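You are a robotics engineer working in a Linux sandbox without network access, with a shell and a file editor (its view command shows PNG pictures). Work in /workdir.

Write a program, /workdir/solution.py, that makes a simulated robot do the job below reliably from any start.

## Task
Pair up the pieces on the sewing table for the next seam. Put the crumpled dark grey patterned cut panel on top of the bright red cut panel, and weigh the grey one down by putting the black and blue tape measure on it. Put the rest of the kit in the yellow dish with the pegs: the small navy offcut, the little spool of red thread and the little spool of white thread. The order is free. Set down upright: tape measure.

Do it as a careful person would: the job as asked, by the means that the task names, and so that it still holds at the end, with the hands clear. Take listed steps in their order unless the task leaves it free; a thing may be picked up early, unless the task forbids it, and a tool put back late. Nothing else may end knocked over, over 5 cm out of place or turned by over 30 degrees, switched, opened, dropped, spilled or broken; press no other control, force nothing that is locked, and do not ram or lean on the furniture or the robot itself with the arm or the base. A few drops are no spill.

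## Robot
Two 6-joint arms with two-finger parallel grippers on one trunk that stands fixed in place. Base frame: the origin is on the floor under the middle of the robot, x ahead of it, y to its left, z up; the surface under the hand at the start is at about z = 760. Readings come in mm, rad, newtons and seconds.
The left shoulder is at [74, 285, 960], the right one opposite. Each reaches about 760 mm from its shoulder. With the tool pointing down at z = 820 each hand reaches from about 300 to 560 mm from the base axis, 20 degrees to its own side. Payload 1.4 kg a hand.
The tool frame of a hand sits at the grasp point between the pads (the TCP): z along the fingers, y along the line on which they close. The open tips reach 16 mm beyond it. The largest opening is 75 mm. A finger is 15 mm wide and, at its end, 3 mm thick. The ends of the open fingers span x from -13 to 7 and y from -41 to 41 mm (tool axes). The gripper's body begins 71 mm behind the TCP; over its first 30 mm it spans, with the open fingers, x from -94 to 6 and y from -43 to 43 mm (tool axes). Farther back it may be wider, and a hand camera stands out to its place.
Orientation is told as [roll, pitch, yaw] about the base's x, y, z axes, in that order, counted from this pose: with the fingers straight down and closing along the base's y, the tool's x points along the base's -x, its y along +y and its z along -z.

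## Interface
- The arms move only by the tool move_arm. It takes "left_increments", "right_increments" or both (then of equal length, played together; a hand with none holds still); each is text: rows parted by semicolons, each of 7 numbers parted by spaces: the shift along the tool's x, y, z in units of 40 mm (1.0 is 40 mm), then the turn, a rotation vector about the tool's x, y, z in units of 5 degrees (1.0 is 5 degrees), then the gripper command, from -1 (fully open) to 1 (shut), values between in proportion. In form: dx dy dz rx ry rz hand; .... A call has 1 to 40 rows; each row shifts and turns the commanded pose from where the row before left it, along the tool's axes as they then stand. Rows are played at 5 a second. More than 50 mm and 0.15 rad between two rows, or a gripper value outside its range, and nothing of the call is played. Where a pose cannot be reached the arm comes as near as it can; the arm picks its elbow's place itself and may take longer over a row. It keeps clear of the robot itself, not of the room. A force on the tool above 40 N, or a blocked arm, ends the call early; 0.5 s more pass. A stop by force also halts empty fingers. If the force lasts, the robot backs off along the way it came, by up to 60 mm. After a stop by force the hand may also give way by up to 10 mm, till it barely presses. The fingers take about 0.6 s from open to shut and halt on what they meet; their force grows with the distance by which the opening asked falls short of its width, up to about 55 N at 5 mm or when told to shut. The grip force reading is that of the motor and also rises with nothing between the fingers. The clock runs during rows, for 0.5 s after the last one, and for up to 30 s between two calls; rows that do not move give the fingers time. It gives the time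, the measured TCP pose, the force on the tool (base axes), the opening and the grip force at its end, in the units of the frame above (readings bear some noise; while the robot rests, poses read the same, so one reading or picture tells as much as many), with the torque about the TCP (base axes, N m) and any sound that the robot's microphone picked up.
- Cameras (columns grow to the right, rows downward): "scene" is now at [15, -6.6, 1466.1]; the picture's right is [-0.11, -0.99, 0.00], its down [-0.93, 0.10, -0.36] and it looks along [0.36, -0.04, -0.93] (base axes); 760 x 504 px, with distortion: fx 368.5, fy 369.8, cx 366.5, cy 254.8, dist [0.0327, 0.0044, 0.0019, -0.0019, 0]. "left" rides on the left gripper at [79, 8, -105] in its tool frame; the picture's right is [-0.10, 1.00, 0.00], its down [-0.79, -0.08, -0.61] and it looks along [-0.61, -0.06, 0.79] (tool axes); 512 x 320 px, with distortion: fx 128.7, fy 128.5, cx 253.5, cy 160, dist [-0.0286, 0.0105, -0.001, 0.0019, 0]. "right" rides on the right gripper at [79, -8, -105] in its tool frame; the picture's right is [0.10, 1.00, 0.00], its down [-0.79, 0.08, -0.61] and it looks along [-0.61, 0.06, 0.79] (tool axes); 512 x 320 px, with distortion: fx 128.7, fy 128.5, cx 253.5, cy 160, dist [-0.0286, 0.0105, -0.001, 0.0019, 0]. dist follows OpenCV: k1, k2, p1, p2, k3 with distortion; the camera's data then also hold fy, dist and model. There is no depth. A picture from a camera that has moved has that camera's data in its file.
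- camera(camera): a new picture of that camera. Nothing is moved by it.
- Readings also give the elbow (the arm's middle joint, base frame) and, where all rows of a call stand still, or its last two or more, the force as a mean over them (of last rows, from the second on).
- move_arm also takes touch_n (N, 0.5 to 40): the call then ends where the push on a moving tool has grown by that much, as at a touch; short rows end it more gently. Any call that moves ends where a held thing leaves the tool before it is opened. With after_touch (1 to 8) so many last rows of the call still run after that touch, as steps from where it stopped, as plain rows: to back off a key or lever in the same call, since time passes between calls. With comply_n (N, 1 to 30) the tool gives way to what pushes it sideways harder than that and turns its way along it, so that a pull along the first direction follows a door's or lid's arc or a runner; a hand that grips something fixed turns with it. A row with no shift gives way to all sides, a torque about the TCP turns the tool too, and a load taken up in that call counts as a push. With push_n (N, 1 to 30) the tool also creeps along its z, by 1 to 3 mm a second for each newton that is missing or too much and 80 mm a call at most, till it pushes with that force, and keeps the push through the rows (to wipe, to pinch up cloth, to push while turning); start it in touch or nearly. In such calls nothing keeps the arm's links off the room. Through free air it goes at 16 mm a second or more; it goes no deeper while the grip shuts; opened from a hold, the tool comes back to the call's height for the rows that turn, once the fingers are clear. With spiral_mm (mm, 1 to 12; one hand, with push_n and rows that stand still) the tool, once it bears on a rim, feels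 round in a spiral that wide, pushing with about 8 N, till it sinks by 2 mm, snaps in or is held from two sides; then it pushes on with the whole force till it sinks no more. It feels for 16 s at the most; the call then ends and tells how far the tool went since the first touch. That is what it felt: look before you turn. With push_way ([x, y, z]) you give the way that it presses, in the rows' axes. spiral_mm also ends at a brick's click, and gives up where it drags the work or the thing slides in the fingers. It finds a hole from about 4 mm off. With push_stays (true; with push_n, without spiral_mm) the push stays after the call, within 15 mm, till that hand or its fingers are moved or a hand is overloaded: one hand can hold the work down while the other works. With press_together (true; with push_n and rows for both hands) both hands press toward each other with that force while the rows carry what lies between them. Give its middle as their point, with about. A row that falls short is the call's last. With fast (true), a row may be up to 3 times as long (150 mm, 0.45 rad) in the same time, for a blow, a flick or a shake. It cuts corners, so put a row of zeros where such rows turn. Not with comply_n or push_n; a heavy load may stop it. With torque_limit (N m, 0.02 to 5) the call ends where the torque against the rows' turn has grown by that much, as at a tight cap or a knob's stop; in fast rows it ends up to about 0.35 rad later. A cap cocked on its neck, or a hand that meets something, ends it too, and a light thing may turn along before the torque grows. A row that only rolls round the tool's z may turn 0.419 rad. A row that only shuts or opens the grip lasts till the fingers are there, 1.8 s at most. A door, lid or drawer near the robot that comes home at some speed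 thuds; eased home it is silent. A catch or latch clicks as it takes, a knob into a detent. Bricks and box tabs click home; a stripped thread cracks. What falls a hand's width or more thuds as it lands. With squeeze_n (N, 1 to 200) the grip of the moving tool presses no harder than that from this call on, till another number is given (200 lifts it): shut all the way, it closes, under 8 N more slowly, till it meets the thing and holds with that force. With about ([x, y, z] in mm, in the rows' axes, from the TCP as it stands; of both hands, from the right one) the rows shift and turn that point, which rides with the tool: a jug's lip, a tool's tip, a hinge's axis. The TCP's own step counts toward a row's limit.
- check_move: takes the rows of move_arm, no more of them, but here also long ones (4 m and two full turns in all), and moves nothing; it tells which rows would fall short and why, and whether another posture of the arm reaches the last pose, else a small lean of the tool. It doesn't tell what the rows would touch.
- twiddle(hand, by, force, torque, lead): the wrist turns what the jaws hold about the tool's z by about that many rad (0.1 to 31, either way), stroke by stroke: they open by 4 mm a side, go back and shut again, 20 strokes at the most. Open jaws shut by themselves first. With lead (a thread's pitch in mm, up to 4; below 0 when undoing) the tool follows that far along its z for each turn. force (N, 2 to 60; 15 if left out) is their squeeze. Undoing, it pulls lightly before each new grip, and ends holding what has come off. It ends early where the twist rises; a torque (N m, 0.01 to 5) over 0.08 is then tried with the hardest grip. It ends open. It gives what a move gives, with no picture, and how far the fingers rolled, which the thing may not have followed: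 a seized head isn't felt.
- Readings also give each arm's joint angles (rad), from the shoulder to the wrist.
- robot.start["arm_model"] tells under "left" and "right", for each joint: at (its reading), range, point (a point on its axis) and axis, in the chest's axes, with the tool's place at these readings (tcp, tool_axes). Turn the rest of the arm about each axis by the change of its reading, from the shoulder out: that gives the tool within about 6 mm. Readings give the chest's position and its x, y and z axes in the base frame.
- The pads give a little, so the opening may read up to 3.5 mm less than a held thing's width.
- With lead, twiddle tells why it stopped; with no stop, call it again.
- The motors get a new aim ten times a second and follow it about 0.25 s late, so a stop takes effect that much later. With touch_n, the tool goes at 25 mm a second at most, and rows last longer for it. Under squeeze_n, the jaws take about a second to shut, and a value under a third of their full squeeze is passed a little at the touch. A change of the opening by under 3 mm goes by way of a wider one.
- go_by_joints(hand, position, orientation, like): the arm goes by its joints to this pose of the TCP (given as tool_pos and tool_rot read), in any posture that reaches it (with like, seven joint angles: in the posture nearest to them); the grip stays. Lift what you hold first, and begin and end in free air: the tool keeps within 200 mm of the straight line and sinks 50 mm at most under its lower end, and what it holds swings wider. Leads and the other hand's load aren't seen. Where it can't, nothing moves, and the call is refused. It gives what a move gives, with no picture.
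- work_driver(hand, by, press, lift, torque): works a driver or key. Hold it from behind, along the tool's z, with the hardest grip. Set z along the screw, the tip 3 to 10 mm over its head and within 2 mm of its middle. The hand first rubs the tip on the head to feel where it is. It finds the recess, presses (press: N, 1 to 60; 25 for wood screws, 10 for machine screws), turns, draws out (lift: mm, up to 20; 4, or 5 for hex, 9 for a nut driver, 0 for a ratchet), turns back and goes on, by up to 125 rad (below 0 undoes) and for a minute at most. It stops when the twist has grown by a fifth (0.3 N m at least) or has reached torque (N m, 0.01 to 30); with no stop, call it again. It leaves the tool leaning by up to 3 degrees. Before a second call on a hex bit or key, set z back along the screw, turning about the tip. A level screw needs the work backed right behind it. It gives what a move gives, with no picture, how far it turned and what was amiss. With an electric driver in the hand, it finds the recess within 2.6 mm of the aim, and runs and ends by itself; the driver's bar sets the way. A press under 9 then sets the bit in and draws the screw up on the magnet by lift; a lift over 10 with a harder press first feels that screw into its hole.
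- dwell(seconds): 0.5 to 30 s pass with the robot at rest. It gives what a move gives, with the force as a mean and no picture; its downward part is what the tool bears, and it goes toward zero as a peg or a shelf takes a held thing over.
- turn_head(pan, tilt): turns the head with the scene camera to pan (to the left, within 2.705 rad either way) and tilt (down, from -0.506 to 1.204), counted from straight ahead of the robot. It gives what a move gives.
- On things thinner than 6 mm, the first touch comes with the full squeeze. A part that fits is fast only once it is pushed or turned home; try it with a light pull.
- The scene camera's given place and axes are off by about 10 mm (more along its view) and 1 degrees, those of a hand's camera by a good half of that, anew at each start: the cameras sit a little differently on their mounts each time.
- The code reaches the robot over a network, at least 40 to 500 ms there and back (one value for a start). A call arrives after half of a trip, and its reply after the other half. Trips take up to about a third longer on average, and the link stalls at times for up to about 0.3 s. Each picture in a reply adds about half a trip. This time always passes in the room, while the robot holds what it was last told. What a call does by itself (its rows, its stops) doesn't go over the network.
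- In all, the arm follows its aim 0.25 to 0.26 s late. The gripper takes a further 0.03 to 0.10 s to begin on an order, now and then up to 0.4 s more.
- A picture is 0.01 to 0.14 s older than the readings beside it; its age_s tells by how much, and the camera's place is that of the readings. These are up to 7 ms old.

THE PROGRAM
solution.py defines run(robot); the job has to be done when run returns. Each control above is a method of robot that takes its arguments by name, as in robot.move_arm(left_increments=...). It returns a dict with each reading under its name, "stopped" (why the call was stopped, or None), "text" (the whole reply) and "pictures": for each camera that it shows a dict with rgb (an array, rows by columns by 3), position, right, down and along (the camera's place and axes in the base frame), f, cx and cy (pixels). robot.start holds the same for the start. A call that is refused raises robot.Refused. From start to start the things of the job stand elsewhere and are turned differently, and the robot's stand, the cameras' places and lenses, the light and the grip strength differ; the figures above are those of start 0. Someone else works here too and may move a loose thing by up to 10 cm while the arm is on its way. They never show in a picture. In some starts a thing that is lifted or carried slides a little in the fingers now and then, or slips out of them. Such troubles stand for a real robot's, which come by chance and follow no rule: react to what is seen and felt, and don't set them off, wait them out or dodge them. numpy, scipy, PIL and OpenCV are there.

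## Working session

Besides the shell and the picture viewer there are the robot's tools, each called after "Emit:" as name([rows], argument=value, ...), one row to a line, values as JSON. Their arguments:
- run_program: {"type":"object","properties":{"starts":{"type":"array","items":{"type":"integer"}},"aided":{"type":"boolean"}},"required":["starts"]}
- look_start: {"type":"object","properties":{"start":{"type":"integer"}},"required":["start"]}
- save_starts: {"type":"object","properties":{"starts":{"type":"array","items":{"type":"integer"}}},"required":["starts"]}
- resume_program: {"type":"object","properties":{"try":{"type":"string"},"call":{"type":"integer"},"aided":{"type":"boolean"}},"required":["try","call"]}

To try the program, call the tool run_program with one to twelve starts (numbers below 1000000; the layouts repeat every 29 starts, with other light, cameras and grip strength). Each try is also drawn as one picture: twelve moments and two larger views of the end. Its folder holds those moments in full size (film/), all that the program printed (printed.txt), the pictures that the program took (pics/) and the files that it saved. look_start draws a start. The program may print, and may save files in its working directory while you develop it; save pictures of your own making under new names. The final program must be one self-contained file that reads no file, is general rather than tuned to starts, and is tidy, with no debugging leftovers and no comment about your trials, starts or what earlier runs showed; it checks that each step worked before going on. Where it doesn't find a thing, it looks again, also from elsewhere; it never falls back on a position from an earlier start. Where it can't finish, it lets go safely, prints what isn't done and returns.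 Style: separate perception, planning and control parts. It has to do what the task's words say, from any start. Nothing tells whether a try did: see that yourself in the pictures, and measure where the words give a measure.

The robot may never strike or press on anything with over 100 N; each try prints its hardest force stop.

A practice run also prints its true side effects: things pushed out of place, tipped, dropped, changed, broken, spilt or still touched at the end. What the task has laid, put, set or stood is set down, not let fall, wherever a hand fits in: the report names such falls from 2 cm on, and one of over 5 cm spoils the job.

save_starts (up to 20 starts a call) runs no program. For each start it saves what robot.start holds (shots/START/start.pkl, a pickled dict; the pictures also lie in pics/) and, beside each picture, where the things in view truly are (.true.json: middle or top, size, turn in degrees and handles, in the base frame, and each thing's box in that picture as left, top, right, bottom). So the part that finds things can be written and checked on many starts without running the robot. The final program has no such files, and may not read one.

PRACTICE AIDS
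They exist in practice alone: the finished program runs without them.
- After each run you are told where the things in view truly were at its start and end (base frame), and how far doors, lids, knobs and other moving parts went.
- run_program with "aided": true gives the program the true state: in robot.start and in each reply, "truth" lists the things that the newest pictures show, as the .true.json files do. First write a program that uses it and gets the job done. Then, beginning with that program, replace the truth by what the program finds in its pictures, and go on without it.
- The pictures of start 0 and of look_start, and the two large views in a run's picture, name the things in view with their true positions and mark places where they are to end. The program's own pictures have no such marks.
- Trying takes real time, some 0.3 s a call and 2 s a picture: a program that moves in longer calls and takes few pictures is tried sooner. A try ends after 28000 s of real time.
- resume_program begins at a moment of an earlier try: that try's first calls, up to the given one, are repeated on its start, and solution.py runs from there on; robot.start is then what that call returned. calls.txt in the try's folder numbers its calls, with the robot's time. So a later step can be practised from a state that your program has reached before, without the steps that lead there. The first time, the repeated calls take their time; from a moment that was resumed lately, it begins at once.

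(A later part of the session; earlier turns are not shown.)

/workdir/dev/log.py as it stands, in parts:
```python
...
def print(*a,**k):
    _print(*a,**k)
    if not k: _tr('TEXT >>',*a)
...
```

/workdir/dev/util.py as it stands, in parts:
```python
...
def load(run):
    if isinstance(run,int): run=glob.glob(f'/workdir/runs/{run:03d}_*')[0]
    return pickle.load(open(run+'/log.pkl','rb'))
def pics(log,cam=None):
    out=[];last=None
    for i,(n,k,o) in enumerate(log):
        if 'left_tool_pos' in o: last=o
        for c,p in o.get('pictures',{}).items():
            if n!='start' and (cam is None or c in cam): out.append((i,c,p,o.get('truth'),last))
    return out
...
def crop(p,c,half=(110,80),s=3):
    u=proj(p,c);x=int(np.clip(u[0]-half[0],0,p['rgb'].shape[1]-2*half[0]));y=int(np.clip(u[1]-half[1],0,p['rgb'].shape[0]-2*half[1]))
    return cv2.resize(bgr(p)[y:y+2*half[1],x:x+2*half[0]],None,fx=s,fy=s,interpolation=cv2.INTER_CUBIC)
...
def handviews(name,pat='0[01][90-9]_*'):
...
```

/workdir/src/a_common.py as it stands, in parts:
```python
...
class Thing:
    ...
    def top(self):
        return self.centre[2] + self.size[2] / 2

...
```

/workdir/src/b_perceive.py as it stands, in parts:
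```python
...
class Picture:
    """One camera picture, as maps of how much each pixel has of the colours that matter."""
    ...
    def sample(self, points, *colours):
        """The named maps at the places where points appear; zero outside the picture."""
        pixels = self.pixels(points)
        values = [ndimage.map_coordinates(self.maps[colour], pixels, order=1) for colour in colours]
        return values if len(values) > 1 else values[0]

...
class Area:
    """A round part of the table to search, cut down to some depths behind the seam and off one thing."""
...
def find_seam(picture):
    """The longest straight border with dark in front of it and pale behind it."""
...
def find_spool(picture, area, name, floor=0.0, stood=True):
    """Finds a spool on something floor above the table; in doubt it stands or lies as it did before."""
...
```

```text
truly, at the end (base frame, mm): grey cut panel middle [286.0, 125.0, 770.0], its own corners [[320.0, 195.0, 771.0], [223.0, 145.0, 782.0], [301.0, 88.0, 765.0], [318.0, 56.0, 775.0]], 37% lying open; red cut panel middle [284.0, 135.0, 767.0], its own corners [[197.0, 183.0, 760.0], [218.0, 22.0, 760.0], [380.0, 78.0, 760.0], [366.0, 212.0, 760.0]], 54% lying open; tape measure middle [287.0, 123.0, 798.0], turned 56.0 degrees; navy offcut middle [259.0, -401.0, 771.0], its own corners [[282.0, -367.0, 781.0], [240.0, -366.0, 766.0], [238.0, -435.0, 764.0], [277.0, -436.0, 772.0]], 77% lying open; peg dish middle [285.0, -389.0, 772.0], turned -90.0 degrees; thread spool middle [253.0, -407.0, 787.0], turned 47.0 degrees; thread spool middle [295.0, -372.0, 795.0], turned 28.0 degrees; clothes peg middle [253.0, -389.0, 769.0], turned -97.0 degrees; clothes peg middle [285.0, -389.0, 769.0], turned -90.0 degrees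; motor switch middle [155.0, -632.0, 670.0], turned to -0.0 degrees (shut 0.0, open 44.0); clothes peg middle [311.0, -389.0, 769.0], turned -90.0 degrees; lamp switch middle [155.0, -688.0, 680.0], turned to 44.0 degrees (shut 0.0, open 44.0)
truly, parts that move: left needle tension knob turns from 0 (shut) to 180 (open) degrees: 90 at the start, 90 to 90 on the way, 90 at the end; middle needle tension knob turns from 0 (shut) to 180 (open) degrees: 90 at the start, 90 to 90 on the way, 90 at the end; right needle tension knob turns from 0 (shut) to 180 (open) degrees: 90 at the start, 90 to 90 on the way, 90 at the end; spreader tension knob turns from 0 (shut) to 180 (open) degrees: 90 at the start, 90 to 90 on the way, 90 at the end; looper tension knob turns from 0 (shut) to 180 (open) degrees: 90 at the start, 90 to 90 on the way, 90 at the end; looper cover door turns from 0 (shut) to 80 (open) degrees: -0 at the start, -0 to -0 on the way, -0 at the end; oil filler lid turns from 0 (shut) to 110 (open) degrees: -0 at the start, -0 to -0 on the way, -0 at the end; needle bar slides from 0 (shut) to 18 (open) mm: 0 at the start, 0 to 0 on the way, 0 at the end
real 533

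start 291: the program ran to its end; ended at 287 s after 143 calls; force stops 0; side effects: none; picture: runs/021_start291/film.png
truly, at the start (base frame, mm): grey cut panel middle [582.0, 181.0, 769.0], its own corners [[505.0, 232.0, 760.0], [500.0, 130.0, 760.0], [653.0, 134.0, 760.0], [665.0, 215.0, 761.0]], 59% lying open; red cut panel middle [332.0, 80.0, 770.0], its own corners [[247.0, 133.0, 760.0], [263.0, -43.0, 760.0], [423.0, 29.0, 761.0], [416.0, 162.0, 760.0]], 55% lying open; tape measure middle [459.0, -171.0, 793.0], turned -79.0 degrees; navy offcut middle [290.0, -143.0, 762.0], its own corners [[252.0, -114.0, 760.0], [258.0, -173.0, 762.0], [327.0, -173.0, 760.0], [321.0, -115.0, 767.0]], 100% lying open; peg dish middle [296.0, -280.0, 772.0], turned -90.0 degrees; thread spool middle [478.0, -340.0, 781.0], turned -19.0 degrees; thread spool middle [497.0, -285.0, 781.0], turned 131.0 degrees; clothes peg middle [322.0, -280.0, 769.0], turned -90.0 degrees; clothes peg middle [296.0, -280.0, 769.0], turned -90.0 degrees; clothes peg middle [270.0, -280.0, 769.0], turned -90.0 degrees; phone middle [605.0, -224.0, 818.0], turned 90.0 degrees; left needle tension knob middle [608.0, -403.0, 1031.0], turned to 90.0 degrees (shut 0.0, open 180.0); middle needle tension knob middle [608.0, -425.0, 979.0], turned to 90.0 degrees (shut 0.0, open 180.0); folded steel cover middle [593.0, -328.0, 764.0], turned -90.0 degrees; looper cover door middle [626.0, -346.0, 812.0], turned to -0.0 degrees (shut 0.0, open 80.0); right needle tension knob middle [614.0, -445.0, 936.0], turned to 90.0 degrees (shut 0.0, open 180.0)
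truly, at the end (base frame, mm): grey cut panel middle [322.0, 84.0, 773.0], its own corners [[291.0, 155.0, 780.0], [266.0, 74.0, 791.0], [353.0, 49.0, 772.0], [405.0, 63.0, 776.0]], 42% lying open; red cut panel middle [332.0, 82.0, 767.0], its own corners [[246.0, 132.0, 760.0], [266.0, -41.0, 760.0], [433.0, 20.0, 760.0], [415.0, 161.0, 760.0]], 56% lying open; tape measure middle [326.0, 77.0, 797.0], turned -121.0 degrees; navy offcut middle [300.0, -272.0, 775.0], its own corners [[257.0, -251.0, 775.0], [275.0, -308.0, 776.0], [343.0, -292.0, 772.0], [325.0, -235.0, 777.0]], 100% lying open; peg dish middle [296.0, -280.0, 772.0], turned -90.0 degrees; thread spool middle [302.0, -270.0, 796.0], turned 48.0 degrees; thread spool middle [497.0, -285.0, 781.0], turned 131.0 degrees; motor switch middle [205.0, -682.0, 670.0], turned to -0.0 degrees (shut 0.0, open 44.0); clothes peg middle [270.0, -280.0, 769.0], turned -90.0 degrees; clothes peg middle [296.0, -280.0, 769.0], turned -90.0 degrees; lamp switch middle [205.0, -738.0, 680.0], turned to 44.0 degrees (shut 0.0, open 44.0); clothes peg middle [323.0, -281.0, 769.0], turned -90.0 degrees
truly, parts that move: left needle tension knob turns from 0 (shut) to 180 (open) degrees: 90 at the start, 90 to 90 on the way, 90 at the end; middle needle tension knob turns from 0 (shut) to 180 (open) degrees: 90 at the start, 90 to 90 on the way, 90 at the end; looper cover door turns from 0 (shut) to 80 (open) degrees: -0 at the start, -0 to -0 on the way, -0 at the end; right needle tension knob turns from 0 (shut) to 180 (open) degrees: 90 at the start, 90 to 90 on the way, 90 at the end; motor switch turns from 0 (shut) to 44 (open) degrees: -0 at the start, -0 to -0 on the way, -0 at the end; lamp switch turns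 from 0 (shut) to 44 (open) degrees: 44 at the start, 44 to 44 on the way, 44 at the end; needle bar slides from 0 (shut) to 18 (open) mm: 0 at the start, 0 to 0 on the way, 0 at the end; presser foot slides from 0 (shut) to 8 (open) mm: -0 at the start, -0 to -0 on the way, -0 at the end
Looking again: the white spool does not show from the right hand
Looking again: the white spool does not show from the right hand
Looking again: the white spool does not show from the right hand
Looking again: the white spool does not show from the right hand
Looking again: the white spool does not show from the right hand
Looking again: the white spool does not show from the right hand
Looking again: the white spool does not show from the right hand
Looking again: the white spool does not show from the right hand
Not done: the white spool is not in the dish.
real 655

start 292: the program ran to its end; ended at 208 s after 120 calls; force stops 0; side effects: none; picture: runs/021_start292/film.png
truly, at the start (base frame, mm): grey cut panel middle [582.0, 181.0, 769.0], its own corners [[505.0, 232.0, 760.0], [500.0, 130.0, 760.0], [653.0, 134.0, 760.0], [665.0, 215.0, 761.0]], 59% lying open; red cut panel middle [332.0, 80.0, 770.0], its own corners [[247.0, 133.0, 760.0], [263.0, -43.0, 760.0], [423.0, 29.0, 761.0], [416.0, 162.0, 760.0]], 55% lying open; tape measure middle [345.0, -215.0, 793.0], turned -93.0 degrees; navy offcut middle [290.0, -143.0, 762.0], its own corners [[252.0, -114.0, 760.0], [258.0, -173.0, 762.0], [327.0, -173.0, 760.0], [321.0, -115.0, 767.0]], 100% lying open; peg dish middle [335.0, -336.0, 772.0], turned -90.0 degrees; thread spool middle [489.0, -206.0, 781.0], turned 98.0 degrees; thread spool middle [397.0, -495.0, 781.0], turned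 -179.0 degrees; clothes peg middle [309.0, -336.0, 769.0], turned -90.0 degrees; clothes peg middle [335.0, -336.0, 769.0], turned -90.0 degrees; clothes peg middle [361.0, -336.0, 769.0], turned -90.0 degrees; left needle tension knob middle [608.0, -403.0, 1031.0], turned to 90.0 degrees (shut 0.0, open 180.0); middle needle tension knob middle [608.0, -425.0, 979.0], turned to 90.0 degrees (shut 0.0, open 180.0); phone middle [605.0, -224.0, 818.0], turned 90.0 degrees; right needle tension knob middle [614.0, -445.0, 936.0], turned to 90.0 degrees (shut 0.0, open 180.0); folded steel cover middle [593.0, -328.0, 764.0], turned -90.0 degrees; spreader tension knob middle [613.0, -458.0, 889.0], turned to 90.0 degrees (shut 0.0, open 180.0)
truly, at the end (base frame, mm): grey cut panel middle [340.0, 103.0, 775.0], its own corners [[316.0, 168.0, 804.0], [261.0, 77.0, 773.0], [357.0, 40.0, 803.0], [407.0, 97.0, 780.0]], 43% lying open; red cut panel middle [334.0, 90.0, 768.0], its own corners [[247.0, 133.0, 760.0], [264.0, -23.0, 760.0], [430.0, 39.0, 761.0], [418.0, 162.0, 760.0]], 52% lying open; tape measure middle [340.0, 101.0, 797.0], turned -118.0 degrees; navy offcut middle [326.0, -355.0, 773.0], its own corners [[362.0, -324.0, 775.0], [304.0, -317.0, 775.0], [291.0, -384.0, 766.0], [349.0, -390.0, 764.0]], 100% lying open; peg dish middle [335.0, -336.0, 772.0], turned -90.0 degrees; thread spool middle [320.0, -313.0, 795.0], turned 39.0 degrees; thread spool middle [345.0, -362.0, 796.0], turned 164.0 degrees; clothes peg middle [309.0, -336.0, 769.0], turned -90.0 degrees; motor switch middle [205.0, -682.0, 670.0], turned to -0.0 degrees (shut 0.0, open 44.0); clothes peg middle [335.0, -336.0, 769.0], turned -90.0 degrees; lamp switch middle [205.0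, -738.0, 680.0], turned to 44.0 degrees (shut 0.0, open 44.0); clothes peg middle [361.0, -336.0, 769.0], turned -90.0 degrees
truly, parts that move: left needle tension knob turns from 0 (shut) to 180 (open) degrees: 90 at the start, 90 to 90 on the way, 90 at the end; middle needle tension knob turns from 0 (shut) to 180 (open) degrees: 90 at the start, 90 to 90 on the way, 90 at the end; right needle tension knob turns from 0 (shut) to 180 (open) degrees: 90 at the start, 90 to 90 on the way, 90 at the end; spreader tension knob turns from 0 (shut) to 180 (open) degrees: 90 at the start, 90 to 90 on the way, 90 at the end; looper cover door turns from 0 (shut) to 80 (open) degrees: -0 at the start, -0 to -0 on the way, -0 at the end; looper tension knob turns from 0 (shut) to 180 (open) degrees: 90 at the start, 90 to 90 on the way, 90 at the end; motor switch turns from 0 (shut) to 44 (open) degrees: -0 at the start, -0 to -0 on the way, -0 at the end; lamp switch turns from 0 (shut) to 44 (open) degrees: 44 at the start, 44 to 44 on the way, 44 at the end
real 528

start 294: the program ran to its end; ended at 238 s after 122 calls; force stops 0; side effects: none; picture: runs/021_start294/film.png
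truly, at the start (base frame, mm): grey cut panel middle [582.0, 181.0, 769.0], its own corners [[505.0, 232.0, 760.0], [500.0, 130.0, 760.0], [653.0, 134.0, 760.0], [665.0, 215.0, 761.0]], 59% lying open; red cut panel middle [332.0, 80.0, 770.0], its own corners [[247.0, 133.0, 760.0], [263.0, -43.0, 760.0], [423.0, 29.0, 761.0], [416.0, 162.0, 760.0]], 55% lying open; tape measure middle [326.0, -327.0, 793.0], turned -163.0 degrees; navy offcut middle [290.0, -143.0, 762.0], its own corners [[252.0, -114.0, 760.0], [258.0, -173.0, 762.0], [327.0, -173.0, 760.0], [321.0, -115.0, 767.0]], 100% lying open; peg dish middle [335.0, -459.0, 772.0], turned -90.0 degrees; thread spool middle [446.0, -435.0, 781.0], turned 51.0 degrees; thread spool middle [400.0, -563.0, 781.0], turned 18.0 degrees; clothes peg middle [309.0, -459.0, 769.0], turned -90.0 degrees; clothes peg middle [335.0, -459.0, 769.0], turned -90.0 degrees; clothes peg middle [361.0, -459.0, 769.0], turned -90.0 degrees; middle needle tension knob middle [608.0, -425.0, 979.0], turned to 90.0 degrees (shut 0.0, open 180.0); left needle tension knob middle [608.0, -403.0, 1031.0], turned to 90.0 degrees (shut 0.0, open 180.0); right needle tension knob middle [614.0, -445.0, 936.0], turned to 90.0 degrees (shut 0.0, open 180.0); spreader tension knob middle [613.0, -458.0, 889.0], turned to 90.0 degrees (shut 0.0, open 180.0); looper tension knob middle [604.0, -465.0, 851.0], turned to 90.0 degrees (shut 0.0, open 180.0); looper cover door middle [626.0, -346.0, 812.0], turned to -0.0 degrees (shut 0.0, open 80.0)
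truly, at the end (base frame, mm): grey cut panel middle [330.0, 115.0, 775.0], its own corners [[305.0, 185.0, 772.0], [251.0, 97.0, 778.0], [363.0, 47.0, 776.0], [377.0, 130.0, 779.0]], 43% lying open; red cut panel middle [328.0, 88.0, 767.0], its own corners [[246.0, 129.0, 760.0], [266.0, -39.0, 760.0], [422.0, 47.0, 760.0], [414.0, 164.0, 760.0]], 54% lying open; tape measure middle [339.0, 132.0, 797.0], turned -117.0 degrees; navy offcut middle [332.0, -469.0, 774.0], its own corners [[294.0, -441.0, 772.0], [300.0, -499.0, 776.0], [370.0, -498.0, 775.0], [363.0, -438.0, 776.0]], 100% lying open; peg dish middle [335.0, -459.0, 772.0], turned -90.0 degrees; thread spool middle [328.0, -438.0, 796.0], turned 37.0 degrees; thread spool middle [348.0, -485.0, 796.0], turned -8.0 degrees; clothes peg middle [309.0, -459.0, 769.0], turned -90.0 degrees; clothes peg middle [362.0, -459.0, 769.0], turned -90.0 degrees; motor switch middle [205.0, -682.0, 670.0], turned to -0.0 degrees (shut 0.0, open 44.0); lamp switch middle [205.0, -738.0, 680.0], turned to 44.0 degrees (shut 0.0, open 44.0)
truly, parts that move: middle needle tension knob turns from 0 (shut) to 180 (open) degrees: 90 at the start, 90 to 90 on the way, 90 at the end; left needle tension knob turns from 0 (shut) to 180 (open) degrees: 90 at the start, 90 to 90 on the way, 90 at the end; right needle tension knob turns from 0 (shut) to 180 (open) degrees: 90 at the start, 90 to 90 on the way, 90 at the end; spreader tension knob turns from 0 (shut) to 180 (open) degrees: 90 at the start, 90 to 90 on the way, 90 at the end; looper tension knob turns from 0 (shut) to 180 (open) degrees: 90 at the start, 90 to 90 on the way, 90 at the end; looper cover door turns from 0 (shut) to 80 (open) degrees: -0 at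 the start, -0 to -0 on the way, -0 at the end; motor switch turns from 0 (shut) to 44 (open) degrees: -0 at the start, -0 to -0 on the way, -0 at the end; lamp switch turns from 0 (shut) to 44 (open) degrees: 44 at the start, 44 to 44 on the way, 44 at the end
real 560

start 296: the program ran to its end; ended at 260 s after 122 calls; force stops 0; side effects: none; picture: runs/021_start296/film.png
truly, at the start (base frame, mm): grey cut panel middle [532.0, 231.0, 769.0], its own corners [[455.0, 282.0, 760.0], [450.0, 180.0, 760.0], [603.0, 184.0, 760.0], [615.0, 265.0, 761.0]], 59% lying open; red cut panel middle [282.0, 130.0, 770.0], its own corners [[197.0, 183.0, 760.0], [213.0, 7.0, 760.0], [373.0, 79.0, 761.0], [366.0, 212.0, 760.0]], 55% lying open; tape measure middle [250.0, -283.0, 793.0], turned 98.0 degrees; navy offcut middle [240.0, -93.0, 762.0], its own corners [[202.0, -64.0, 760.0], [208.0, -123.0, 762.0], [277.0, -123.0, 760.0], [271.0, -65.0, 767.0]], 100% lying open; peg dish middle [285.0, -415.0, 772.0], turned -90.0 degrees; thread spool middle [416.0, -512.0, 781.0], turned -46.0 degrees; thread spool middle [403.0, -426.0, 781.0], turned 155.0 degrees; clothes peg middle [285.0, -415.0, 769.0], turned -90.0 degrees; clothes peg middle [259.0, -415.0, 769.0], turned -90.0 degrees; clothes peg middle [311.0, -415.0, 769.0], turned -90.0 degrees; left needle tension knob middle [558.0, -353.0, 1031.0], turned to 90.0 degrees (shut 0.0, open 180.0); middle needle tension knob middle [558.0, -375.0, 979.0], turned to 90.0 degrees (shut 0.0, open 180.0); right needle tension knob middle [564.0, -395.0, 936.0], turned to 90.0 degrees (shut 0.0, open 180.0); spreader tension knob middle [563.0, -408.0, 889.0], turned to 90.0 degrees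 (shut 0.0, open 180.0); looper tension knob middle [554.0, -415.0, 851.0], turned to 90.0 degrees (shut 0.0, open 180.0); phone middle [555.0, -174.0, 818.0], turned 90.0 degrees
truly, at the end (base frame, mm): grey cut panel middle [532.0, 231.0, 769.0], its own corners [[455.0, 282.0, 760.0], [450.0, 180.0, 760.0], [603.0, 184.0, 760.0], [615.0, 265.0, 761.0]], 59% lying open; red cut panel middle [282.0, 130.0, 770.0], its own corners [[197.0, 183.0, 760.0], [213.0, 7.0, 760.0], [373.0, 79.0, 761.0], [366.0, 212.0, 760.0]], 55% lying open; tape measure middle [250.0, -283.0, 793.0], turned 98.0 degrees; navy offcut middle [276.0, -427.0, 778.0], its own corners [[312.0, -405.0, 776.0], [255.0, -398.0, 775.0], [244.0, -458.0, 775.0], [302.0, -448.0, 773.0]], 80% lying open; peg dish middle [285.0, -415.0, 772.0], turned -90.0 degrees; thread spool middle [271.0, -396.0, 796.0], turned -86.0 degrees; thread spool middle [299.0, -442.0, 796.0], turned 119.0 degrees; clothes peg middle [259.0, -415.0, 769.0], turned -90.0 degrees; clothes peg middle [285.0, -415.0, 769.0], turned -90.0 degrees; clothes peg middle [311.0, -415.0, 769.0], turned -90.0 degrees; motor switch middle [155.0, -632.0, 670.0], turned to -0.0 degrees (shut 0.0, open 44.0); lamp switch middle [155.0, -688.0, 680.0], turned to 44.0 degrees (shut 0.0, open 44.0)
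truly, parts that move: left needle tension knob turns from 0 (shut) to 180 (open) degrees: 90 at the start, 90 to 90 on the way, 90 at the end; middle needle tension knob turns from 0 (shut) to 180 (open) degrees: 90 at the start, 90 to 90 on the way, 90 at the end; right needle tension knob turns from 0 (shut) to 180 (open) degrees: 90 at the start, 90 to 90 on the way, 90 at the end; spreader tension knob turns from 0 (shut) to 180 (open) degrees: 90 at the start, 90 to 90 on the way, 90 at the end; looper tension knob turns from 0 (shut) to 180 (open) degrees: 90 at the start, 90 to 90 on the way, 90 at the end; looper cover door turns from 0 (shut) to 80 (open) degrees: -0 at the start, -0 to -0 on the way, -0 at the end; motor switch turns from 0 (shut) to 44 (open) degrees: -0 at the start, -0 to -0 on the way, -0 at the end; lamp switch turns from 0 (shut) to 44 (open) degrees: 44 at the start, 44 to 44 on the way, 44 at the end
Looking again: the left arm has no safe way to move the grey panel
Looking again: the left arm has no safe way to move the grey panel
Looking again: the left arm has no safe way to move the grey panel
Looking again: the left arm has no safe way to move the grey panel
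Looking again: the left arm has no safe way to move the grey panel
Looking again: the left arm has no safe way to move the grey panel
Looking again: the left arm has no safe way to move the grey panel
Looking again: the left arm has no safe way to move the grey panel
Not done: the grey panel is not on the red panel.
Not done: the tape measure is not on the grey panel.
real 500

start 298: the program ran to its end; ended at 203 s after 117 calls; force stops 0; side effects: none; picture: runs/021_start298/film.png
truly, at the start (base frame, mm): grey cut panel middle [582.0, 181.0, 769.0], its own corners [[505.0, 232.0, 760.0], [500.0, 130.0, 760.0], [653.0, 134.0, 760.0], [665.0, 215.0, 761.0]], 59% lying open; red cut panel middle [332.0, 80.0, 770.0], its own corners [[247.0, 133.0, 760.0], [263.0, -43.0, 760.0], [423.0, 29.0, 761.0], [416.0, 162.0, 760.0]], 55% lying open; tape measure middle [481.0, -357.0, 793.0], turned 93.0 degrees; navy offcut middle [290.0, -143.0, 762.0], its own corners [[252.0, -114.0, 760.0], [258.0, -173.0, 762.0], [327.0, -173.0, 760.0], [321.0, -115.0, 767.0]], 100% lying open; peg dish middle [335.0, -436.0, 772.0], turned -90.0 degrees; thread spool middle [484.0, -445.0, 781.0], turned 176.0 degrees; thread spool middle [457.0, -541.0, 781.0], turned -80.0 degrees; clothes peg middle [309.0, -436.0, 769.0], turned -90.0 degrees; clothes peg middle [335.0, -436.0, 769.0], turned -90.0 degrees; clothes peg middle [361.0, -436.0, 769.0], turned -90.0 degrees; left needle tension knob middle [608.0, -403.0, 1031.0], turned to 90.0 degrees (shut 0.0, open 180.0); middle needle tension knob middle [608.0, -425.0, 979.0], turned to 90.0 degrees (shut 0.0, open 180.0); right needle tension knob middle [614.0, -445.0, 936.0], turned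 to 90.0 degrees (shut 0.0, open 180.0); spreader tension knob middle [613.0, -458.0, 889.0], turned to 90.0 degrees (shut 0.0, open 180.0); phone middle [605.0, -224.0, 818.0], turned 90.0 degrees; looper tension knob middle [604.0, -465.0, 851.0], turned to 90.0 degrees (shut 0.0, open 180.0)
truly, at the end (base frame, mm): grey cut panel middle [328.0, 95.0, 774.0], its own corners [[296.0, 167.0, 771.0], [246.0, 98.0, 775.0], [345.0, 8.0, 770.0], [407.0, 88.0, 770.0]], 51% lying open; red cut panel middle [330.0, 88.0, 766.0], its own corners [[247.0, 133.0, 760.0], [251.0, -26.0, 761.0], [425.0, 16.0, 760.0], [417.0, 163.0, 760.0]], 56% lying open; tape measure middle [330.0, 95.0, 797.0], turned -125.0 degrees; navy offcut middle [333.0, -439.0, 775.0], its own corners [[289.0, -418.0, 773.0], [308.0, -475.0, 777.0], [375.0, -459.0, 775.0], [357.0, -403.0, 777.0]], 100% lying open; peg dish middle [335.0, -436.0, 772.0], turned -90.0 degrees; thread spool middle [323.0, -415.0, 796.0], turned 153.0 degrees; thread spool middle [351.0, -462.0, 796.0], turned -86.0 degrees; clothes peg middle [309.0, -436.0, 769.0], turned -90.0 degrees; clothes peg middle [361.0, -436.0, 769.0], turned -90.0 degrees; motor switch middle [205.0, -682.0, 670.0], turned to -0.0 degrees (shut 0.0, open 44.0); lamp switch middle [205.0, -738.0, 680.0], turned to 44.0 degrees (shut 0.0, open 44.0)
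truly, parts that move: left needle tension knob turns from 0 (shut) to 180 (open) degrees: 90 at the start, 90 to 90 on the way, 90 at the end; middle needle tension knob turns from 0 (shut) to 180 (open) degrees: 90 at the start, 90 to 90 on the way, 90 at the end; right needle tension knob turns from 0 (shut) to 180 (open) degrees: 90 at the start, 90 to 90 on the way, 90 at the end; spreader tension knob turns from 0 (shut) to 180 (open) degrees: 90 at the start, 90 to 90 on the way, 90 at the end; looper tension knob turns from 0 (shut) to 180 (open) degrees: 90 at the start, 90 to 90 on the way, 90 at the end; motor switch turns from 0 (shut) to 44 (open) degrees: -0 at the start, -0 to -0 on the way, -0 at the end; lamp switch turns from 0 (shut) to 44 (open) degrees: 44 at the start, 44 to 44 on the way, 44 at the end; looper cover door turns from 0 (shut) to 80 (open) degrees: -0 at the start, -0 to -0 on the way, -0 at the end
real 546

start 300: the program ran to its end; ended at 221 s after 120 calls; force stops 0; side effects: none; picture: runs/021_start300/film.png
truly, at the start (base frame, mm): grey cut panel middle [682.0, 181.0, 769.0], its own corners [[605.0, 232.0, 760.0], [600.0, 130.0, 760.0], [753.0, 134.0, 760.0], [765.0, 215.0, 761.0]], 59% lying open; red cut panel middle [432.0, 80.0, 770.0], its own corners [[347.0, 133.0, 760.0], [363.0, -43.0, 760.0], [523.0, 29.0, 761.0], [516.0, 162.0, 760.0]], 55% lying open; tape measure middle [501.0, -161.0, 793.0], turned -15.0 degrees; navy offcut middle [390.0, -143.0, 762.0], its own corners [[352.0, -114.0, 760.0], [358.0, -173.0, 762.0], [427.0, -173.0, 760.0], [421.0, -115.0, 767.0]], 100% lying open; peg dish middle [435.0, -263.0, 772.0], turned -90.0 degrees; thread spool middle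 [595.0, -155.0, 781.0], turned -116.0 degrees; thread spool middle [589.0, -464.0, 781.0], turned 124.0 degrees; clothes peg middle [409.0, -263.0, 769.0], turned -90.0 degrees; clothes peg middle [435.0, -263.0, 769.0], turned -90.0 degrees; clothes peg middle [461.0, -263.0, 769.0], turned -90.0 degrees; phone middle [705.0, -224.0, 818.0], turned 90.0 degrees; left needle tension knob middle [708.0, -403.0, 1031.0], turned to 90.0 degrees (shut 0.0, open 180.0); middle needle tension knob middle [708.0, -425.0, 979.0], turned to 90.0 degrees (shut 0.0, open 180.0); folded steel cover middle [693.0, -328.0, 764.0], turned -90.0 degrees; looper cover door middle [726.0, -346.0, 812.0], turned to -0.0 degrees (shut 0.0, open 80.0); right needle tension knob middle [714.0, -445.0, 936.0], turned to 90.0 degrees (shut 0.0, open 180.0)
truly, at the end (base frame, mm): grey cut panel middle [427.0, 120.0, 771.0], its own corners [[372.0, 182.0, 787.0], [354.0, 83.0, 766.0], [462.0, 44.0, 776.0], [496.0, 159.0, 775.0]], 52% lying open; red cut panel middle [437.0, 88.0, 766.0], its own corners [[349.0, 126.0, 760.0], [385.0, -53.0, 760.0], [544.0, 22.0, 760.0], [521.0, 165.0, 760.0]], 64% lying open; tape measure middle [445.0, 104.0, 796.0], turned 47.0 degrees; navy offcut middle [431.0, -274.0, 775.0], its own corners [[388.0, -253.0, 775.0], [405.0, -309.0, 776.0], [473.0, -296.0, 778.0], [456.0, -239.0, 777.0]], 100% lying open; peg dish middle [435.0, -263.0, 772.0], turned -90.0 degrees; thread spool middle [420.0, -241.0, 796.0], turned -120.0 degrees; thread spool middle [444.0, -269.0, 796.0], turned 79.0 degrees; motor switch middle [305.0, -682.0, 670.0], turned to -0.0 degrees (shut 0.0, open 44.0); lamp switch middle [305.0, -738.0, 680.0], turned to 44.0 degrees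 (shut 0.0, open 44.0); clothes peg middle [409.0, -263.0, 769.0], turned -90.0 degrees; clothes peg middle [435.0, -263.0, 769.0], turned -90.0 degrees
truly, parts that move: left needle tension knob turns from 0 (shut) to 180 (open) degrees: 90 at the start, 90 to 90 on the way, 90 at the end; middle needle tension knob turns from 0 (shut) to 180 (open) degrees: 90 at the start, 90 to 90 on the way, 90 at the end; looper cover door turns from 0 (shut) to 80 (open) degrees: -0 at the start, -0 to -0 on the way, -0 at the end; right needle tension knob turns from 0 (shut) to 180 (open) degrees: 90 at the start, 90 to 90 on the way, 90 at the end; motor switch turns from 0 (shut) to 44 (open) degrees: -0 at the start, -0 to -0 on the way, -0 at the end; lamp switch turns from 0 (shut) to 44 (open) degrees: 44 at the start, 44 to 44 on the way, 44 at the end; needle bar slides from 0 (shut) to 18 (open) mm: 0 at the start, 0 to 0 on the way, 0 at the end; presser foot slides from 0 (shut) to 8 (open) mm: -0 at the start, -0 to -0 on the way, -0 at the end
real 556

start 302: the program ran to its end; ended at 208 s after 116 calls; force stops 0; side effects: none; picture: runs/021_start302/film.png
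truly, at the start (base frame, mm): grey cut panel middle [532.0, 181.0, 769.0], its own corners [[455.0, 232.0, 760.0], [450.0, 130.0, 760.0], [603.0, 134.0, 760.0], [615.0, 215.0, 761.0]], 59% lying open; red cut panel middle [282.0, 80.0, 770.0], its own corners [[197.0, 133.0, 760.0], [213.0, -43.0, 760.0], [373.0, 29.0, 761.0], [366.0, 162.0, 760.0]], 55% lying open; tape measure middle [413.0, -151.0, 793.0], turned 176.0 degrees; navy offcut middle [240.0, -143.0, 762.0], its own corners [[202.0, -114.0, 760.0], [208.0, -173.0, 762.0], [277.0, -173.0, 760.0], [271.0, -115.0, 767.0]], 100% lying open; peg dish middle [285.0, -354.0, 772.0], turned -90.0 degrees; thread spool middle [316.0, -210.0, 781.0], turned -54.0 degrees; thread spool middle [437.0, -424.0, 781.0], turned -32.0 degrees; clothes peg middle [311.0, -354.0, 769.0], turned -90.0 degrees; clothes peg middle [285.0, -354.0, 769.0], turned -90.0 degrees; clothes peg middle [259.0, -354.0, 769.0], turned -90.0 degrees; left needle tension knob middle [558.0, -403.0, 1031.0], turned to 90.0 degrees (shut 0.0, open 180.0); middle needle tension knob middle [558.0, -425.0, 979.0], turned to 90.0 degrees (shut 0.0, open 180.0); phone middle [555.0, -224.0, 818.0], turned 90.0 degrees; right needle tension knob middle [564.0, -445.0, 936.0], turned to 90.0 degrees (shut 0.0, open 180.0); looper cover door middle [576.0, -346.0, 812.0], turned to -0.0 degrees (shut 0.0, open 80.0); folded steel cover middle [543.0, -328.0, 764.0], turned -90.0 degrees
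truly, at the end (base frame, mm): grey cut panel middle [283.0, 102.0, 773.0], its own corners [[249.0, 156.0, 771.0], [216.0, 131.0, 773.0], [266.0, 51.0, 774.0], [306.0, 40.0, 770.0]], 35% lying open; red cut panel middle [282.0, 91.0, 766.0], its own corners [[203.0, 119.0, 760.0], [200.0, -16.0, 760.0], [372.0, 27.0, 760.0], [370.0, 154.0, 762.0]], 54% lying open; tape measure middle [275.0, 111.0, 797.0], turned -105.0 degrees; navy offcut middle [282.0, -372.0, 773.0], its own corners [[313.0, -336.0, 774.0], [254.0, -339.0, 776.0], [252.0, -405.0, 764.0], [311.0, -404.0, 766.0]], 100% lying open; peg dish middle [285.0, -354.0, 772.0], turned -90.0 degrees; thread spool middle [275.0, -336.0, 796.0], turned -135.0 degrees; thread spool middle [304.0, -371.0, 796.0], turned -65.0 degrees; clothes peg middle [259.0, -355.0, 769.0], turned -90.0 degrees; clothes peg middle [285.0, -354.0, 769.0], turned -90.0 degrees; motor switch middle [155.0, -682.0, 670.0], turned to -0.0 degrees (shut 0.0, open 44.0); clothes peg middle [311.0, -354.0, 769.0], turned -90.0 degrees
truly, parts that move: left needle tension knob turns from 0 (shut) to 180 (open) degrees: 90 at the start, 90 to 90 on the way, 90 at the end; middle needle tension knob turns from 0 (shut) to 180 (open) degrees: 90 at the start, 90 to 90 on the way, 90 at the end; right needle tension knob turns from 0 (shut) to 180 (open) degrees: 90 at the start, 90 to 90 on the way, 90 at the end; looper cover door turns from 0 (shut) to 80 (open) degrees: -0 at the start, -0 to -0 on the way, -0 at the end; oil filler lid turns from 0 (shut) to 110 (open) degrees: -0 at the start, -0 to -0 on the way, -0 at the end; motor switch turns from 0 (shut) to 44 (open) degrees: -0 at the start, -0 to -0 on the way, -0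 at the end; lamp switch turns from 0 (shut) to 44 (open) degrees: 44 at the start, 44 to 44 on the way, 44 at the end; needle bar slides from 0 (shut) to 18 (open) mm: 0 at the start, 0 to 0 on the way, 0 at the end
real 573

start 304: the program ran to its end; ended at 211 s after 117 calls; force stops 0; side effects: none; picture: runs/021_start304/film.png
truly, at the start (base frame, mm): grey cut panel middle [582.0, 181.0, 769.0], its own corners [[505.0, 232.0, 760.0], [500.0, 130.0, 760.0], [653.0, 134.0, 760.0], [665.0, 215.0, 761.0]], 59% lying open; red cut panel middle [332.0, 80.0, 770.0], its own corners [[247.0, 133.0, 760.0], [263.0, -43.0, 760.0], [423.0, 29.0, 761.0], [416.0, 162.0, 760.0]], 55% lying open; tape measure middle [432.0, -185.0, 793.0], turned -132.0 degrees; navy offcut middle [290.0, -143.0, 762.0], its own corners [[252.0, -114.0, 760.0], [258.0, -173.0, 762.0], [327.0, -173.0, 760.0], [321.0, -115.0, 767.0]], 100% lying open; peg dish middle [335.0, -362.0, 772.0], turned -90.0 degrees; thread spool middle [479.0, -368.0, 781.0], turned -168.0 degrees; thread spool middle [447.0, -503.0, 781.0], turned -75.0 degrees; clothes peg middle [335.0, -362.0, 769.0], turned -90.0 degrees; clothes peg middle [361.0, -362.0, 769.0], turned -90.0 degrees; clothes peg middle [309.0, -362.0, 769.0], turned -90.0 degrees; left needle tension knob middle [608.0, -403.0, 1031.0], turned to 90.0 degrees (shut 0.0, open 180.0); middle needle tension knob middle [608.0, -425.0, 979.0], turned to 90.0 degrees (shut 0.0, open 180.0); phone middle [605.0, -224.0, 818.0], turned 90.0 degrees; right needle tension knob middle [614.0, -445.0, 936.0], turned to 90.0 degrees (shut 0.0, open 180.0); spreader tension knob middle [613.0, -458.0, 889.0],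 turned to 90.0 degrees (shut 0.0, open 180.0); looper cover door middle [626.0, -346.0, 812.0], turned to -0.0 degrees (shut 0.0, open 80.0)
truly, at the end (base frame, mm): grey cut panel middle [331.0, 106.0, 773.0], its own corners [[279.0, 176.0, 771.0], [290.0, 113.0, 766.0], [360.0, 32.0, 775.0], [386.0, 95.0, 777.0]], 47% lying open; red cut panel middle [330.0, 90.0, 767.0], its own corners [[247.0, 132.0, 760.0], [263.0, -27.0, 761.0], [425.0, 46.0, 771.0], [417.0, 162.0, 760.0]], 52% lying open; tape measure middle [338.0, 96.0, 797.0], turned -123.0 degrees; navy offcut middle [332.0, -360.0, 775.0], its own corners [[289.0, -341.0, 773.0], [307.0, -397.0, 777.0], [375.0, -380.0, 774.0], [356.0, -324.0, 776.0]], 100% lying open; peg dish middle [335.0, -362.0, 772.0], turned -90.0 degrees; thread spool middle [320.0, -339.0, 796.0], turned 159.0 degrees; thread spool middle [346.0, -378.0, 796.0], turned -89.0 degrees; clothes peg middle [310.0, -362.0, 769.0], turned -90.0 degrees; clothes peg middle [336.0, -362.0, 769.0], turned -91.0 degrees; motor switch middle [205.0, -682.0, 670.0], turned to -0.0 degrees (shut 0.0, open 44.0); clothes peg middle [361.0, -362.0, 769.0], turned -90.0 degrees; lamp switch middle [205.0, -738.0, 680.0], turned to 44.0 degrees (shut 0.0, open 44.0)
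truly, parts that move: left needle tension knob turns from 0 (shut) to 180 (open) degrees: 90 at the start, 90 to 90 on the way, 90 at the end; middle needle tension knob turns from 0 (shut) to 180 (open) degrees: 90 at the start, 90 to 90 on the way, 90 at the end; right needle tension knob turns from 0 (shut) to 180 (open) degrees: 90 at the start, 90 to 90 on the way, 90 at the end; spreader tension knob turns from 0 (shut) to 180 (open) degrees: 90 at the start, 90 to 90 on the way, 90 at the end; looper cover door turns from 0 (shut) to 80 (open) degrees: -0 at the start, -0 to -0 on the way, -0 at the end; oil filler lid turns from 0 (shut) to 110 (open) degrees: -0 at the start, -0 to -0 on the way, -0 at the end; needle bar slides from 0 (shut) to 18 (open) mm: 0 at the start, 0 to 0 on the way, 0 at the end; lamp switch turns from 0 (shut) to 44 (open) degrees: 44 at the start, 44 to 44 on the way, 44 at the end
real 555

start 315: the program ran to its end; ended at 226 s after 125 calls; force stops 0; side effects: none; picture: runs/021_start315/film.png
truly, at the start (base frame, mm): grey cut panel middle [582.0, 281.0, 769.0], its own corners [[505.0, 332.0, 760.0], [500.0, 230.0, 760.0], [653.0, 234.0, 760.0], [665.0, 315.0, 761.0]], 59% lying open; red cut panel middle [332.0, 180.0, 770.0], its own corners [[247.0, 233.0, 760.0], [263.0, 57.0, 760.0], [423.0, 129.0, 761.0], [416.0, 262.0, 760.0]], 55% lying open; tape measure middle [359.0, -126.0, 793.0], turned 64.0 degrees; navy offcut middle [290.0, -43.0, 762.0], its own corners [[252.0, -14.0, 760.0], [258.0, -73.0, 762.0], [327.0, -73.0, 760.0], [321.0, -15.0, 767.0]], 100% lying open; peg dish middle [335.0, -260.0, 772.0], turned -90.0 degrees; thread spool middle [434.0, -238.0, 781.0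], turned -17.0 degrees; thread spool middle [407.0, -420.0, 781.0], turned -139.0 degrees; clothes peg middle [335.0, -260.0, 769.0], turned -90.0 degrees; clothes peg middle [361.0, -260.0, 769.0], turned -90.0 degrees; clothes peg middle [309.0, -260.0, 769.0], turned -90.0 degrees; left needle tension knob middle [608.0, -303.0, 1031.0], turned to 90.0 degrees (shut 0.0, open 180.0); right needle tension knob middle [614.0, -345.0, 936.0], turned to 90.0 degrees (shut 0.0, open 180.0); phone middle [605.0, -124.0, 818.0], turned 90.0 degrees; spreader tension knob middle [613.0, -358.0, 889.0], turned to 90.0 degrees (shut 0.0, open 180.0); looper cover door middle [626.0, -246.0, 812.0], turned to -0.0 degrees (shut 0.0, open 80.0); folded steel cover middle [593.0, -228.0, 764.0], turned -90.0 degrees
truly, at the end (base frame, mm): grey cut panel middle [319.0, 184.0, 774.0], its own corners [[296.0, 261.0, 779.0], [261.0, 189.0, 770.0], [339.0, 168.0, 761.0], [394.0, 148.0, 783.0]], 46% lying open; red cut panel middle [331.0, 184.0, 767.0], its own corners [[247.0, 233.0, 760.0], [264.0, 58.0, 761.0], [428.0, 126.0, 760.0], [417.0, 262.0, 760.0]], 57% lying open; tape measure middle [323.0, 199.0, 796.0], turned 61.0 degrees; navy offcut middle [335.0, -282.0, 773.0], its own corners [[368.0, -249.0, 774.0], [309.0, -247.0, 774.0], [301.0, -313.0, 764.0], [361.0, -316.0, 766.0]], 100% lying open; peg dish middle [335.0, -260.0, 772.0], turned -90.0 degrees; thread spool middle [325.0, -243.0, 796.0], turned 20.0 degrees; thread spool middle [352.0, -279.0, 796.0], turned -172.0 degrees; motor switch middle [205.0, -582.0, 670.0], turned to -0.0 degrees (shut 0.0, open 44.0); lamp switch middle [205.0, -638.0, 680.0], turned to 44.0 degrees (shut 0.0, open 44.0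); clothes peg middle [309.0, -260.0, 769.0], turned -90.0 degrees; clothes peg middle [335.0, -260.0, 769.0], turned -90.0 degrees; clothes peg middle [361.0, -260.0, 769.0], turned -90.0 degrees
truly, parts that move: left needle tension knob turns from 0 (shut) to 180 (open) degrees: 90 at the start, 90 to 90 on the way, 90 at the end; right needle tension knob turns from 0 (shut) to 180 (open) degrees: 90 at the start, 90 to 90 on the way, 90 at the end; spreader tension knob turns from 0 (shut) to 180 (open) degrees: 90 at the start, 90 to 90 on the way, 90 at the end; looper cover door turns from 0 (shut) to 80 (open) degrees: -0 at the start, -0 to -0 on the way, -0 at the end; oil filler lid turns from 0 (shut) to 110 (open) degrees: -0 at the start, -0 to -0 on the way, -0 at the end; foot pressure knob turns from 0 (shut) to 180 (open) degrees: 90 at the start, 90 to 90 on the way, 90 at the end; motor switch turns from 0 (shut) to 44 (open) degrees: -0 at the start, -0 to -0 on the way, -0 at the end; lamp switch turns from 0 (shut) to 44 (open) degrees: 44 at the start, 44 to 44 on the way, 44 at the end
real 577
```

```bash
cd /workdir; export OMP_NUM_THREADS=1; python -m dev.rep '021_start296' 'STEP|SIGHT|SURVEY' 26 36 | cut -c1-330; grep SURVEY runs/021_start296/trace.txt | sed -n 2p | grep -o 'grey panel[^;]*'; python -m dev.rep '021_start291' 'STEP|SIGHT|TEXT' 94 108 | cut -c1-130; python -m dev.rep '021_start311' 'STEP|SIGHT|TEXT' 94 108 | cut -c1-130; rm -f view/a.png; cat > dev/t8.py <<'E'
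from dev.t2 import *
ims=[]
for n,r in(('grey panel','021_start296'),('white spool','021_start291')):
    for r,i,c,p,t,o in list(handviews(n,r))[:2]:
        print(r,i);ims.append(bgr(p,1.5))
cv2.imwrite('view/a.png',np.vstack([np.hstack(ims[:2]),np.hstack(ims[2:])]))
E
python -m dev.t8
```

```text
== runs/021_start296
28 TRUE navy o [278, -423, 779] tilt 0 yaw None
28 SURVEY [-1 3 0 ] red panel [284 129 777 ] y90 q1.00 224x164; dish [ 282 -419 772] y91 q0.58; tape measure [ 249 -286 792] y98 q0.57; red spool [ 421 -520 781] y0 q1.07; white spool [ 406 -430 781] y0 q1.13; grey panel [520 246 773 ] y0 q1.00 164x72; navy offcut [ 288 -436 763 ] y175 q1.00 53x40
28 STEP grey panel Plan l [484 245 776 0 40 0] [273 172 795 -75 15 0] c6
30 SIGHT grey panel [574 212 773 ] y174 q1.00 180x107
34 SURVEY [-1 3 0 ] red panel [284 129 777 ] y90 q1.00 224x164; dish [ 282 -417 772] y91 q0.60; tape measure [ 249 -286 792] y98 q0.57; red spool [ 421 -520 781] y0 q1.07; white spool [ 406 -430 781] y0 q1.13; grey panel [574 212 773 ] y174 q1.00 180x107; navy offcut [ 287 -436 763 ] y174 q1.00 55x40
34 STEP red spool Plan r [ 417 -518 788 -31 20 0] [ 269 -396 802 -74 20 0] c2
36 SIGHT red spool [ 413 -511 782 ] y0 q1.11
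grey panel [520.5 246.6 773. ] y0 q1.00 164x72
== runs/021_start291
95 TRUE navy o [300, -272, 775] tilt 0 yaw None; redS [302, -270, 796] tilt 0 yaw 48.0
95 STEP white spool Plan r [ 262 -841 788 -70 30 0] [ 283 -309 802 60 30 0] c15
97 SIGHT white spool [ 264 -847 781] y0 q0.59
99 TEXT >> Looking again: the white spool does not show from the right hand
101 STEP white spool Plan r [ 260 -840 788 -70 30 0] [ 283 -305 802 60 30 0] c20
103 SIGHT white spool [ 262 -845 781] y0 q0.64
105 TEXT >> Looking again: the white spool does not show from the right hand
107 STEP white spool Plan r [ 260 -840 788 -70 30 0] [ 283 -309 802 60 30 0] c16
== runs/021_start311
98 TRUE redS [509, -50, 796] tilt 0 yaw 167.0
98 STEP white spool Plan r [ 705 -102 788 27 50 0] [541 -62 802 -15 50 0] c25
100 SIGHT white spool [713 -93 784] y0 q0.94
102 SIGHT white spool [686 1 785] y145 q0.57 LYING
104 TEXT >> Looking again: the right arm has no safe way to move the white spool
106 TRUE whiteS [707, -30, 781] tilt 0 yaw -153.0
106 TEXT >> Not done: the white spool is not in the dish.
106 TEXT >> real 597
021_start296 30
021_start296 59
021_start291 97
021_start291 103
```

View /workdir/view/a.png

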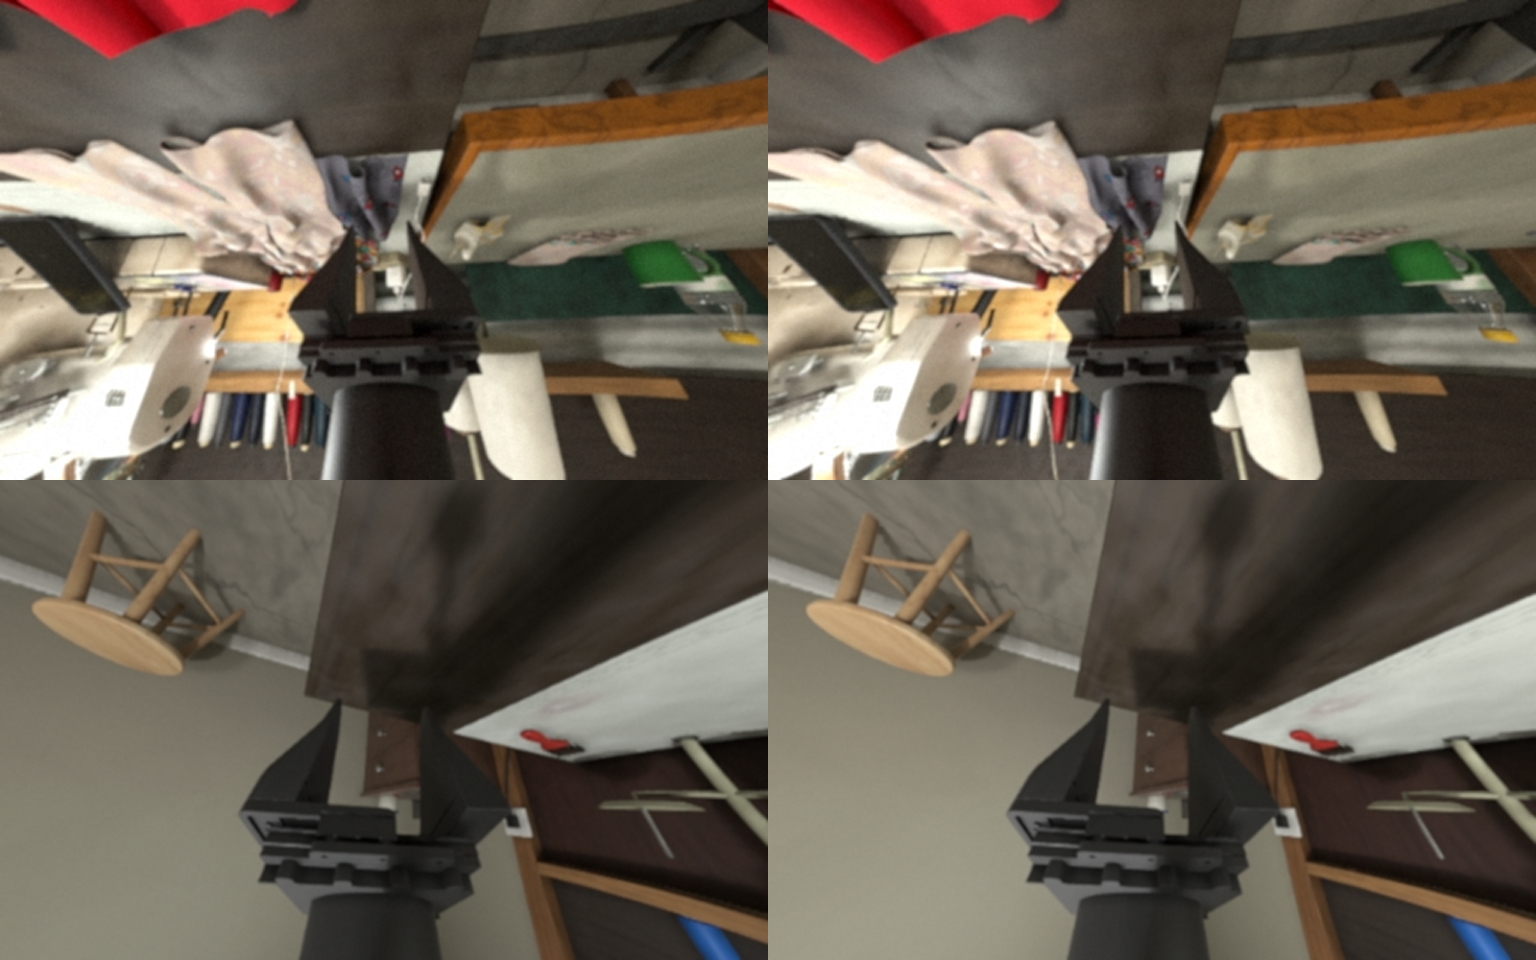

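```bash
cd /workdir && export OMP_NUM_THREADS=1; grep SURVEY runs/021_start291/trace.txt | grep -o 'white spool[^;]*' | head -6; rm -f view/a.png; cat > dev/t8.py <<'E'
from dev.t2 import *
def m(p,P,k): 
    q=dict(p);q['rgb']=np.repeat((P.maps[k]*255).astype(np.uint8)[...,None],3,2);return q
r,i,c,p,t,o=next(handviews('grey panel','021_start296'));P=pic(r,c,p,o);p=dict(p,position=P.position)
ims=[cv2.resize(top(q,768,(700,400),(380,80),1),(375,375)) for q in(p,m(p,P,'grey'))]
red,green,blue=np.log(P.channels+8);P.maps['c']=blue-green;P.maps['w']=red-green
print((100*np.array(P.sample(np.array([[x,245,768.] for x in range(400,600,15)]),'c','w','light','grey'))).round())
i,c,p,t,o=pics(load('runs/021_start291'),['scene'])[0];P=S.Picture(p)
for ce in([497,-285,781.],[264,-847,781.]):
    ims.append(cv2.resize(crop(p,ce,(35,35),5),(375,375)));print(S.find_spool(P,S.Area(np.array(ce),40),'white spool'))
print(S.find_seam(P))
cv2.imwrite('view/a.png',np.hstack(ims))
E
python -m dev.t8
```

```text
white spool [ 271.4 -845.8  781.5] y0 q0.63
white spool [ 259.3 -838.9  781.5] y0 q0.63
white spool [ 258.6 -834.6  781.5] y0 q0.62
white spool [ 259.3 -832.7  781.5] y0 q0.62
white spool [ 264.3 -847.   781.5] y0 q0.59
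white spool [ 262.4 -845.4  781.5] y0 q0.64
[[-13. -12. -13. -13. -15. -18.   2.   5.   3.   3.   5.   5.   4.   5.]
 [  8.   8.   8.  10.  10.  13.   3.   5.   2.   1.   3.   4.   4.   3.]
 [426. 429. 433. 432. 417. 391. 455. 432. 441. 446. 446. 443. 430. 406.]
 [  0.   0.   0.   0.   0.   0.  78. 100.  93.  89. 100. 100.  93.  99.]]
Thing(name='white spool', centre=array([ 510.4, -286.4,  781.5]), size=(28.0, 28.0, 43.0), yaw=np.float64(0.0), upright=True, floor=0.0, quality=np.float64(0.6156938374042511), cover=None, seen_close=False)
Thing(name='white spool', centre=array([ 271.3, -845.6,  781.5]), size=(28.0, 28.0, 43.0), yaw=np.float64(0.0), upright=True, floor=0.0, quality=np.float64(0.630404734518379), cover=None, seen_close=False)
Seam(normal=array([ 1., -0., -0.]), offset=np.float64(518.0))
```

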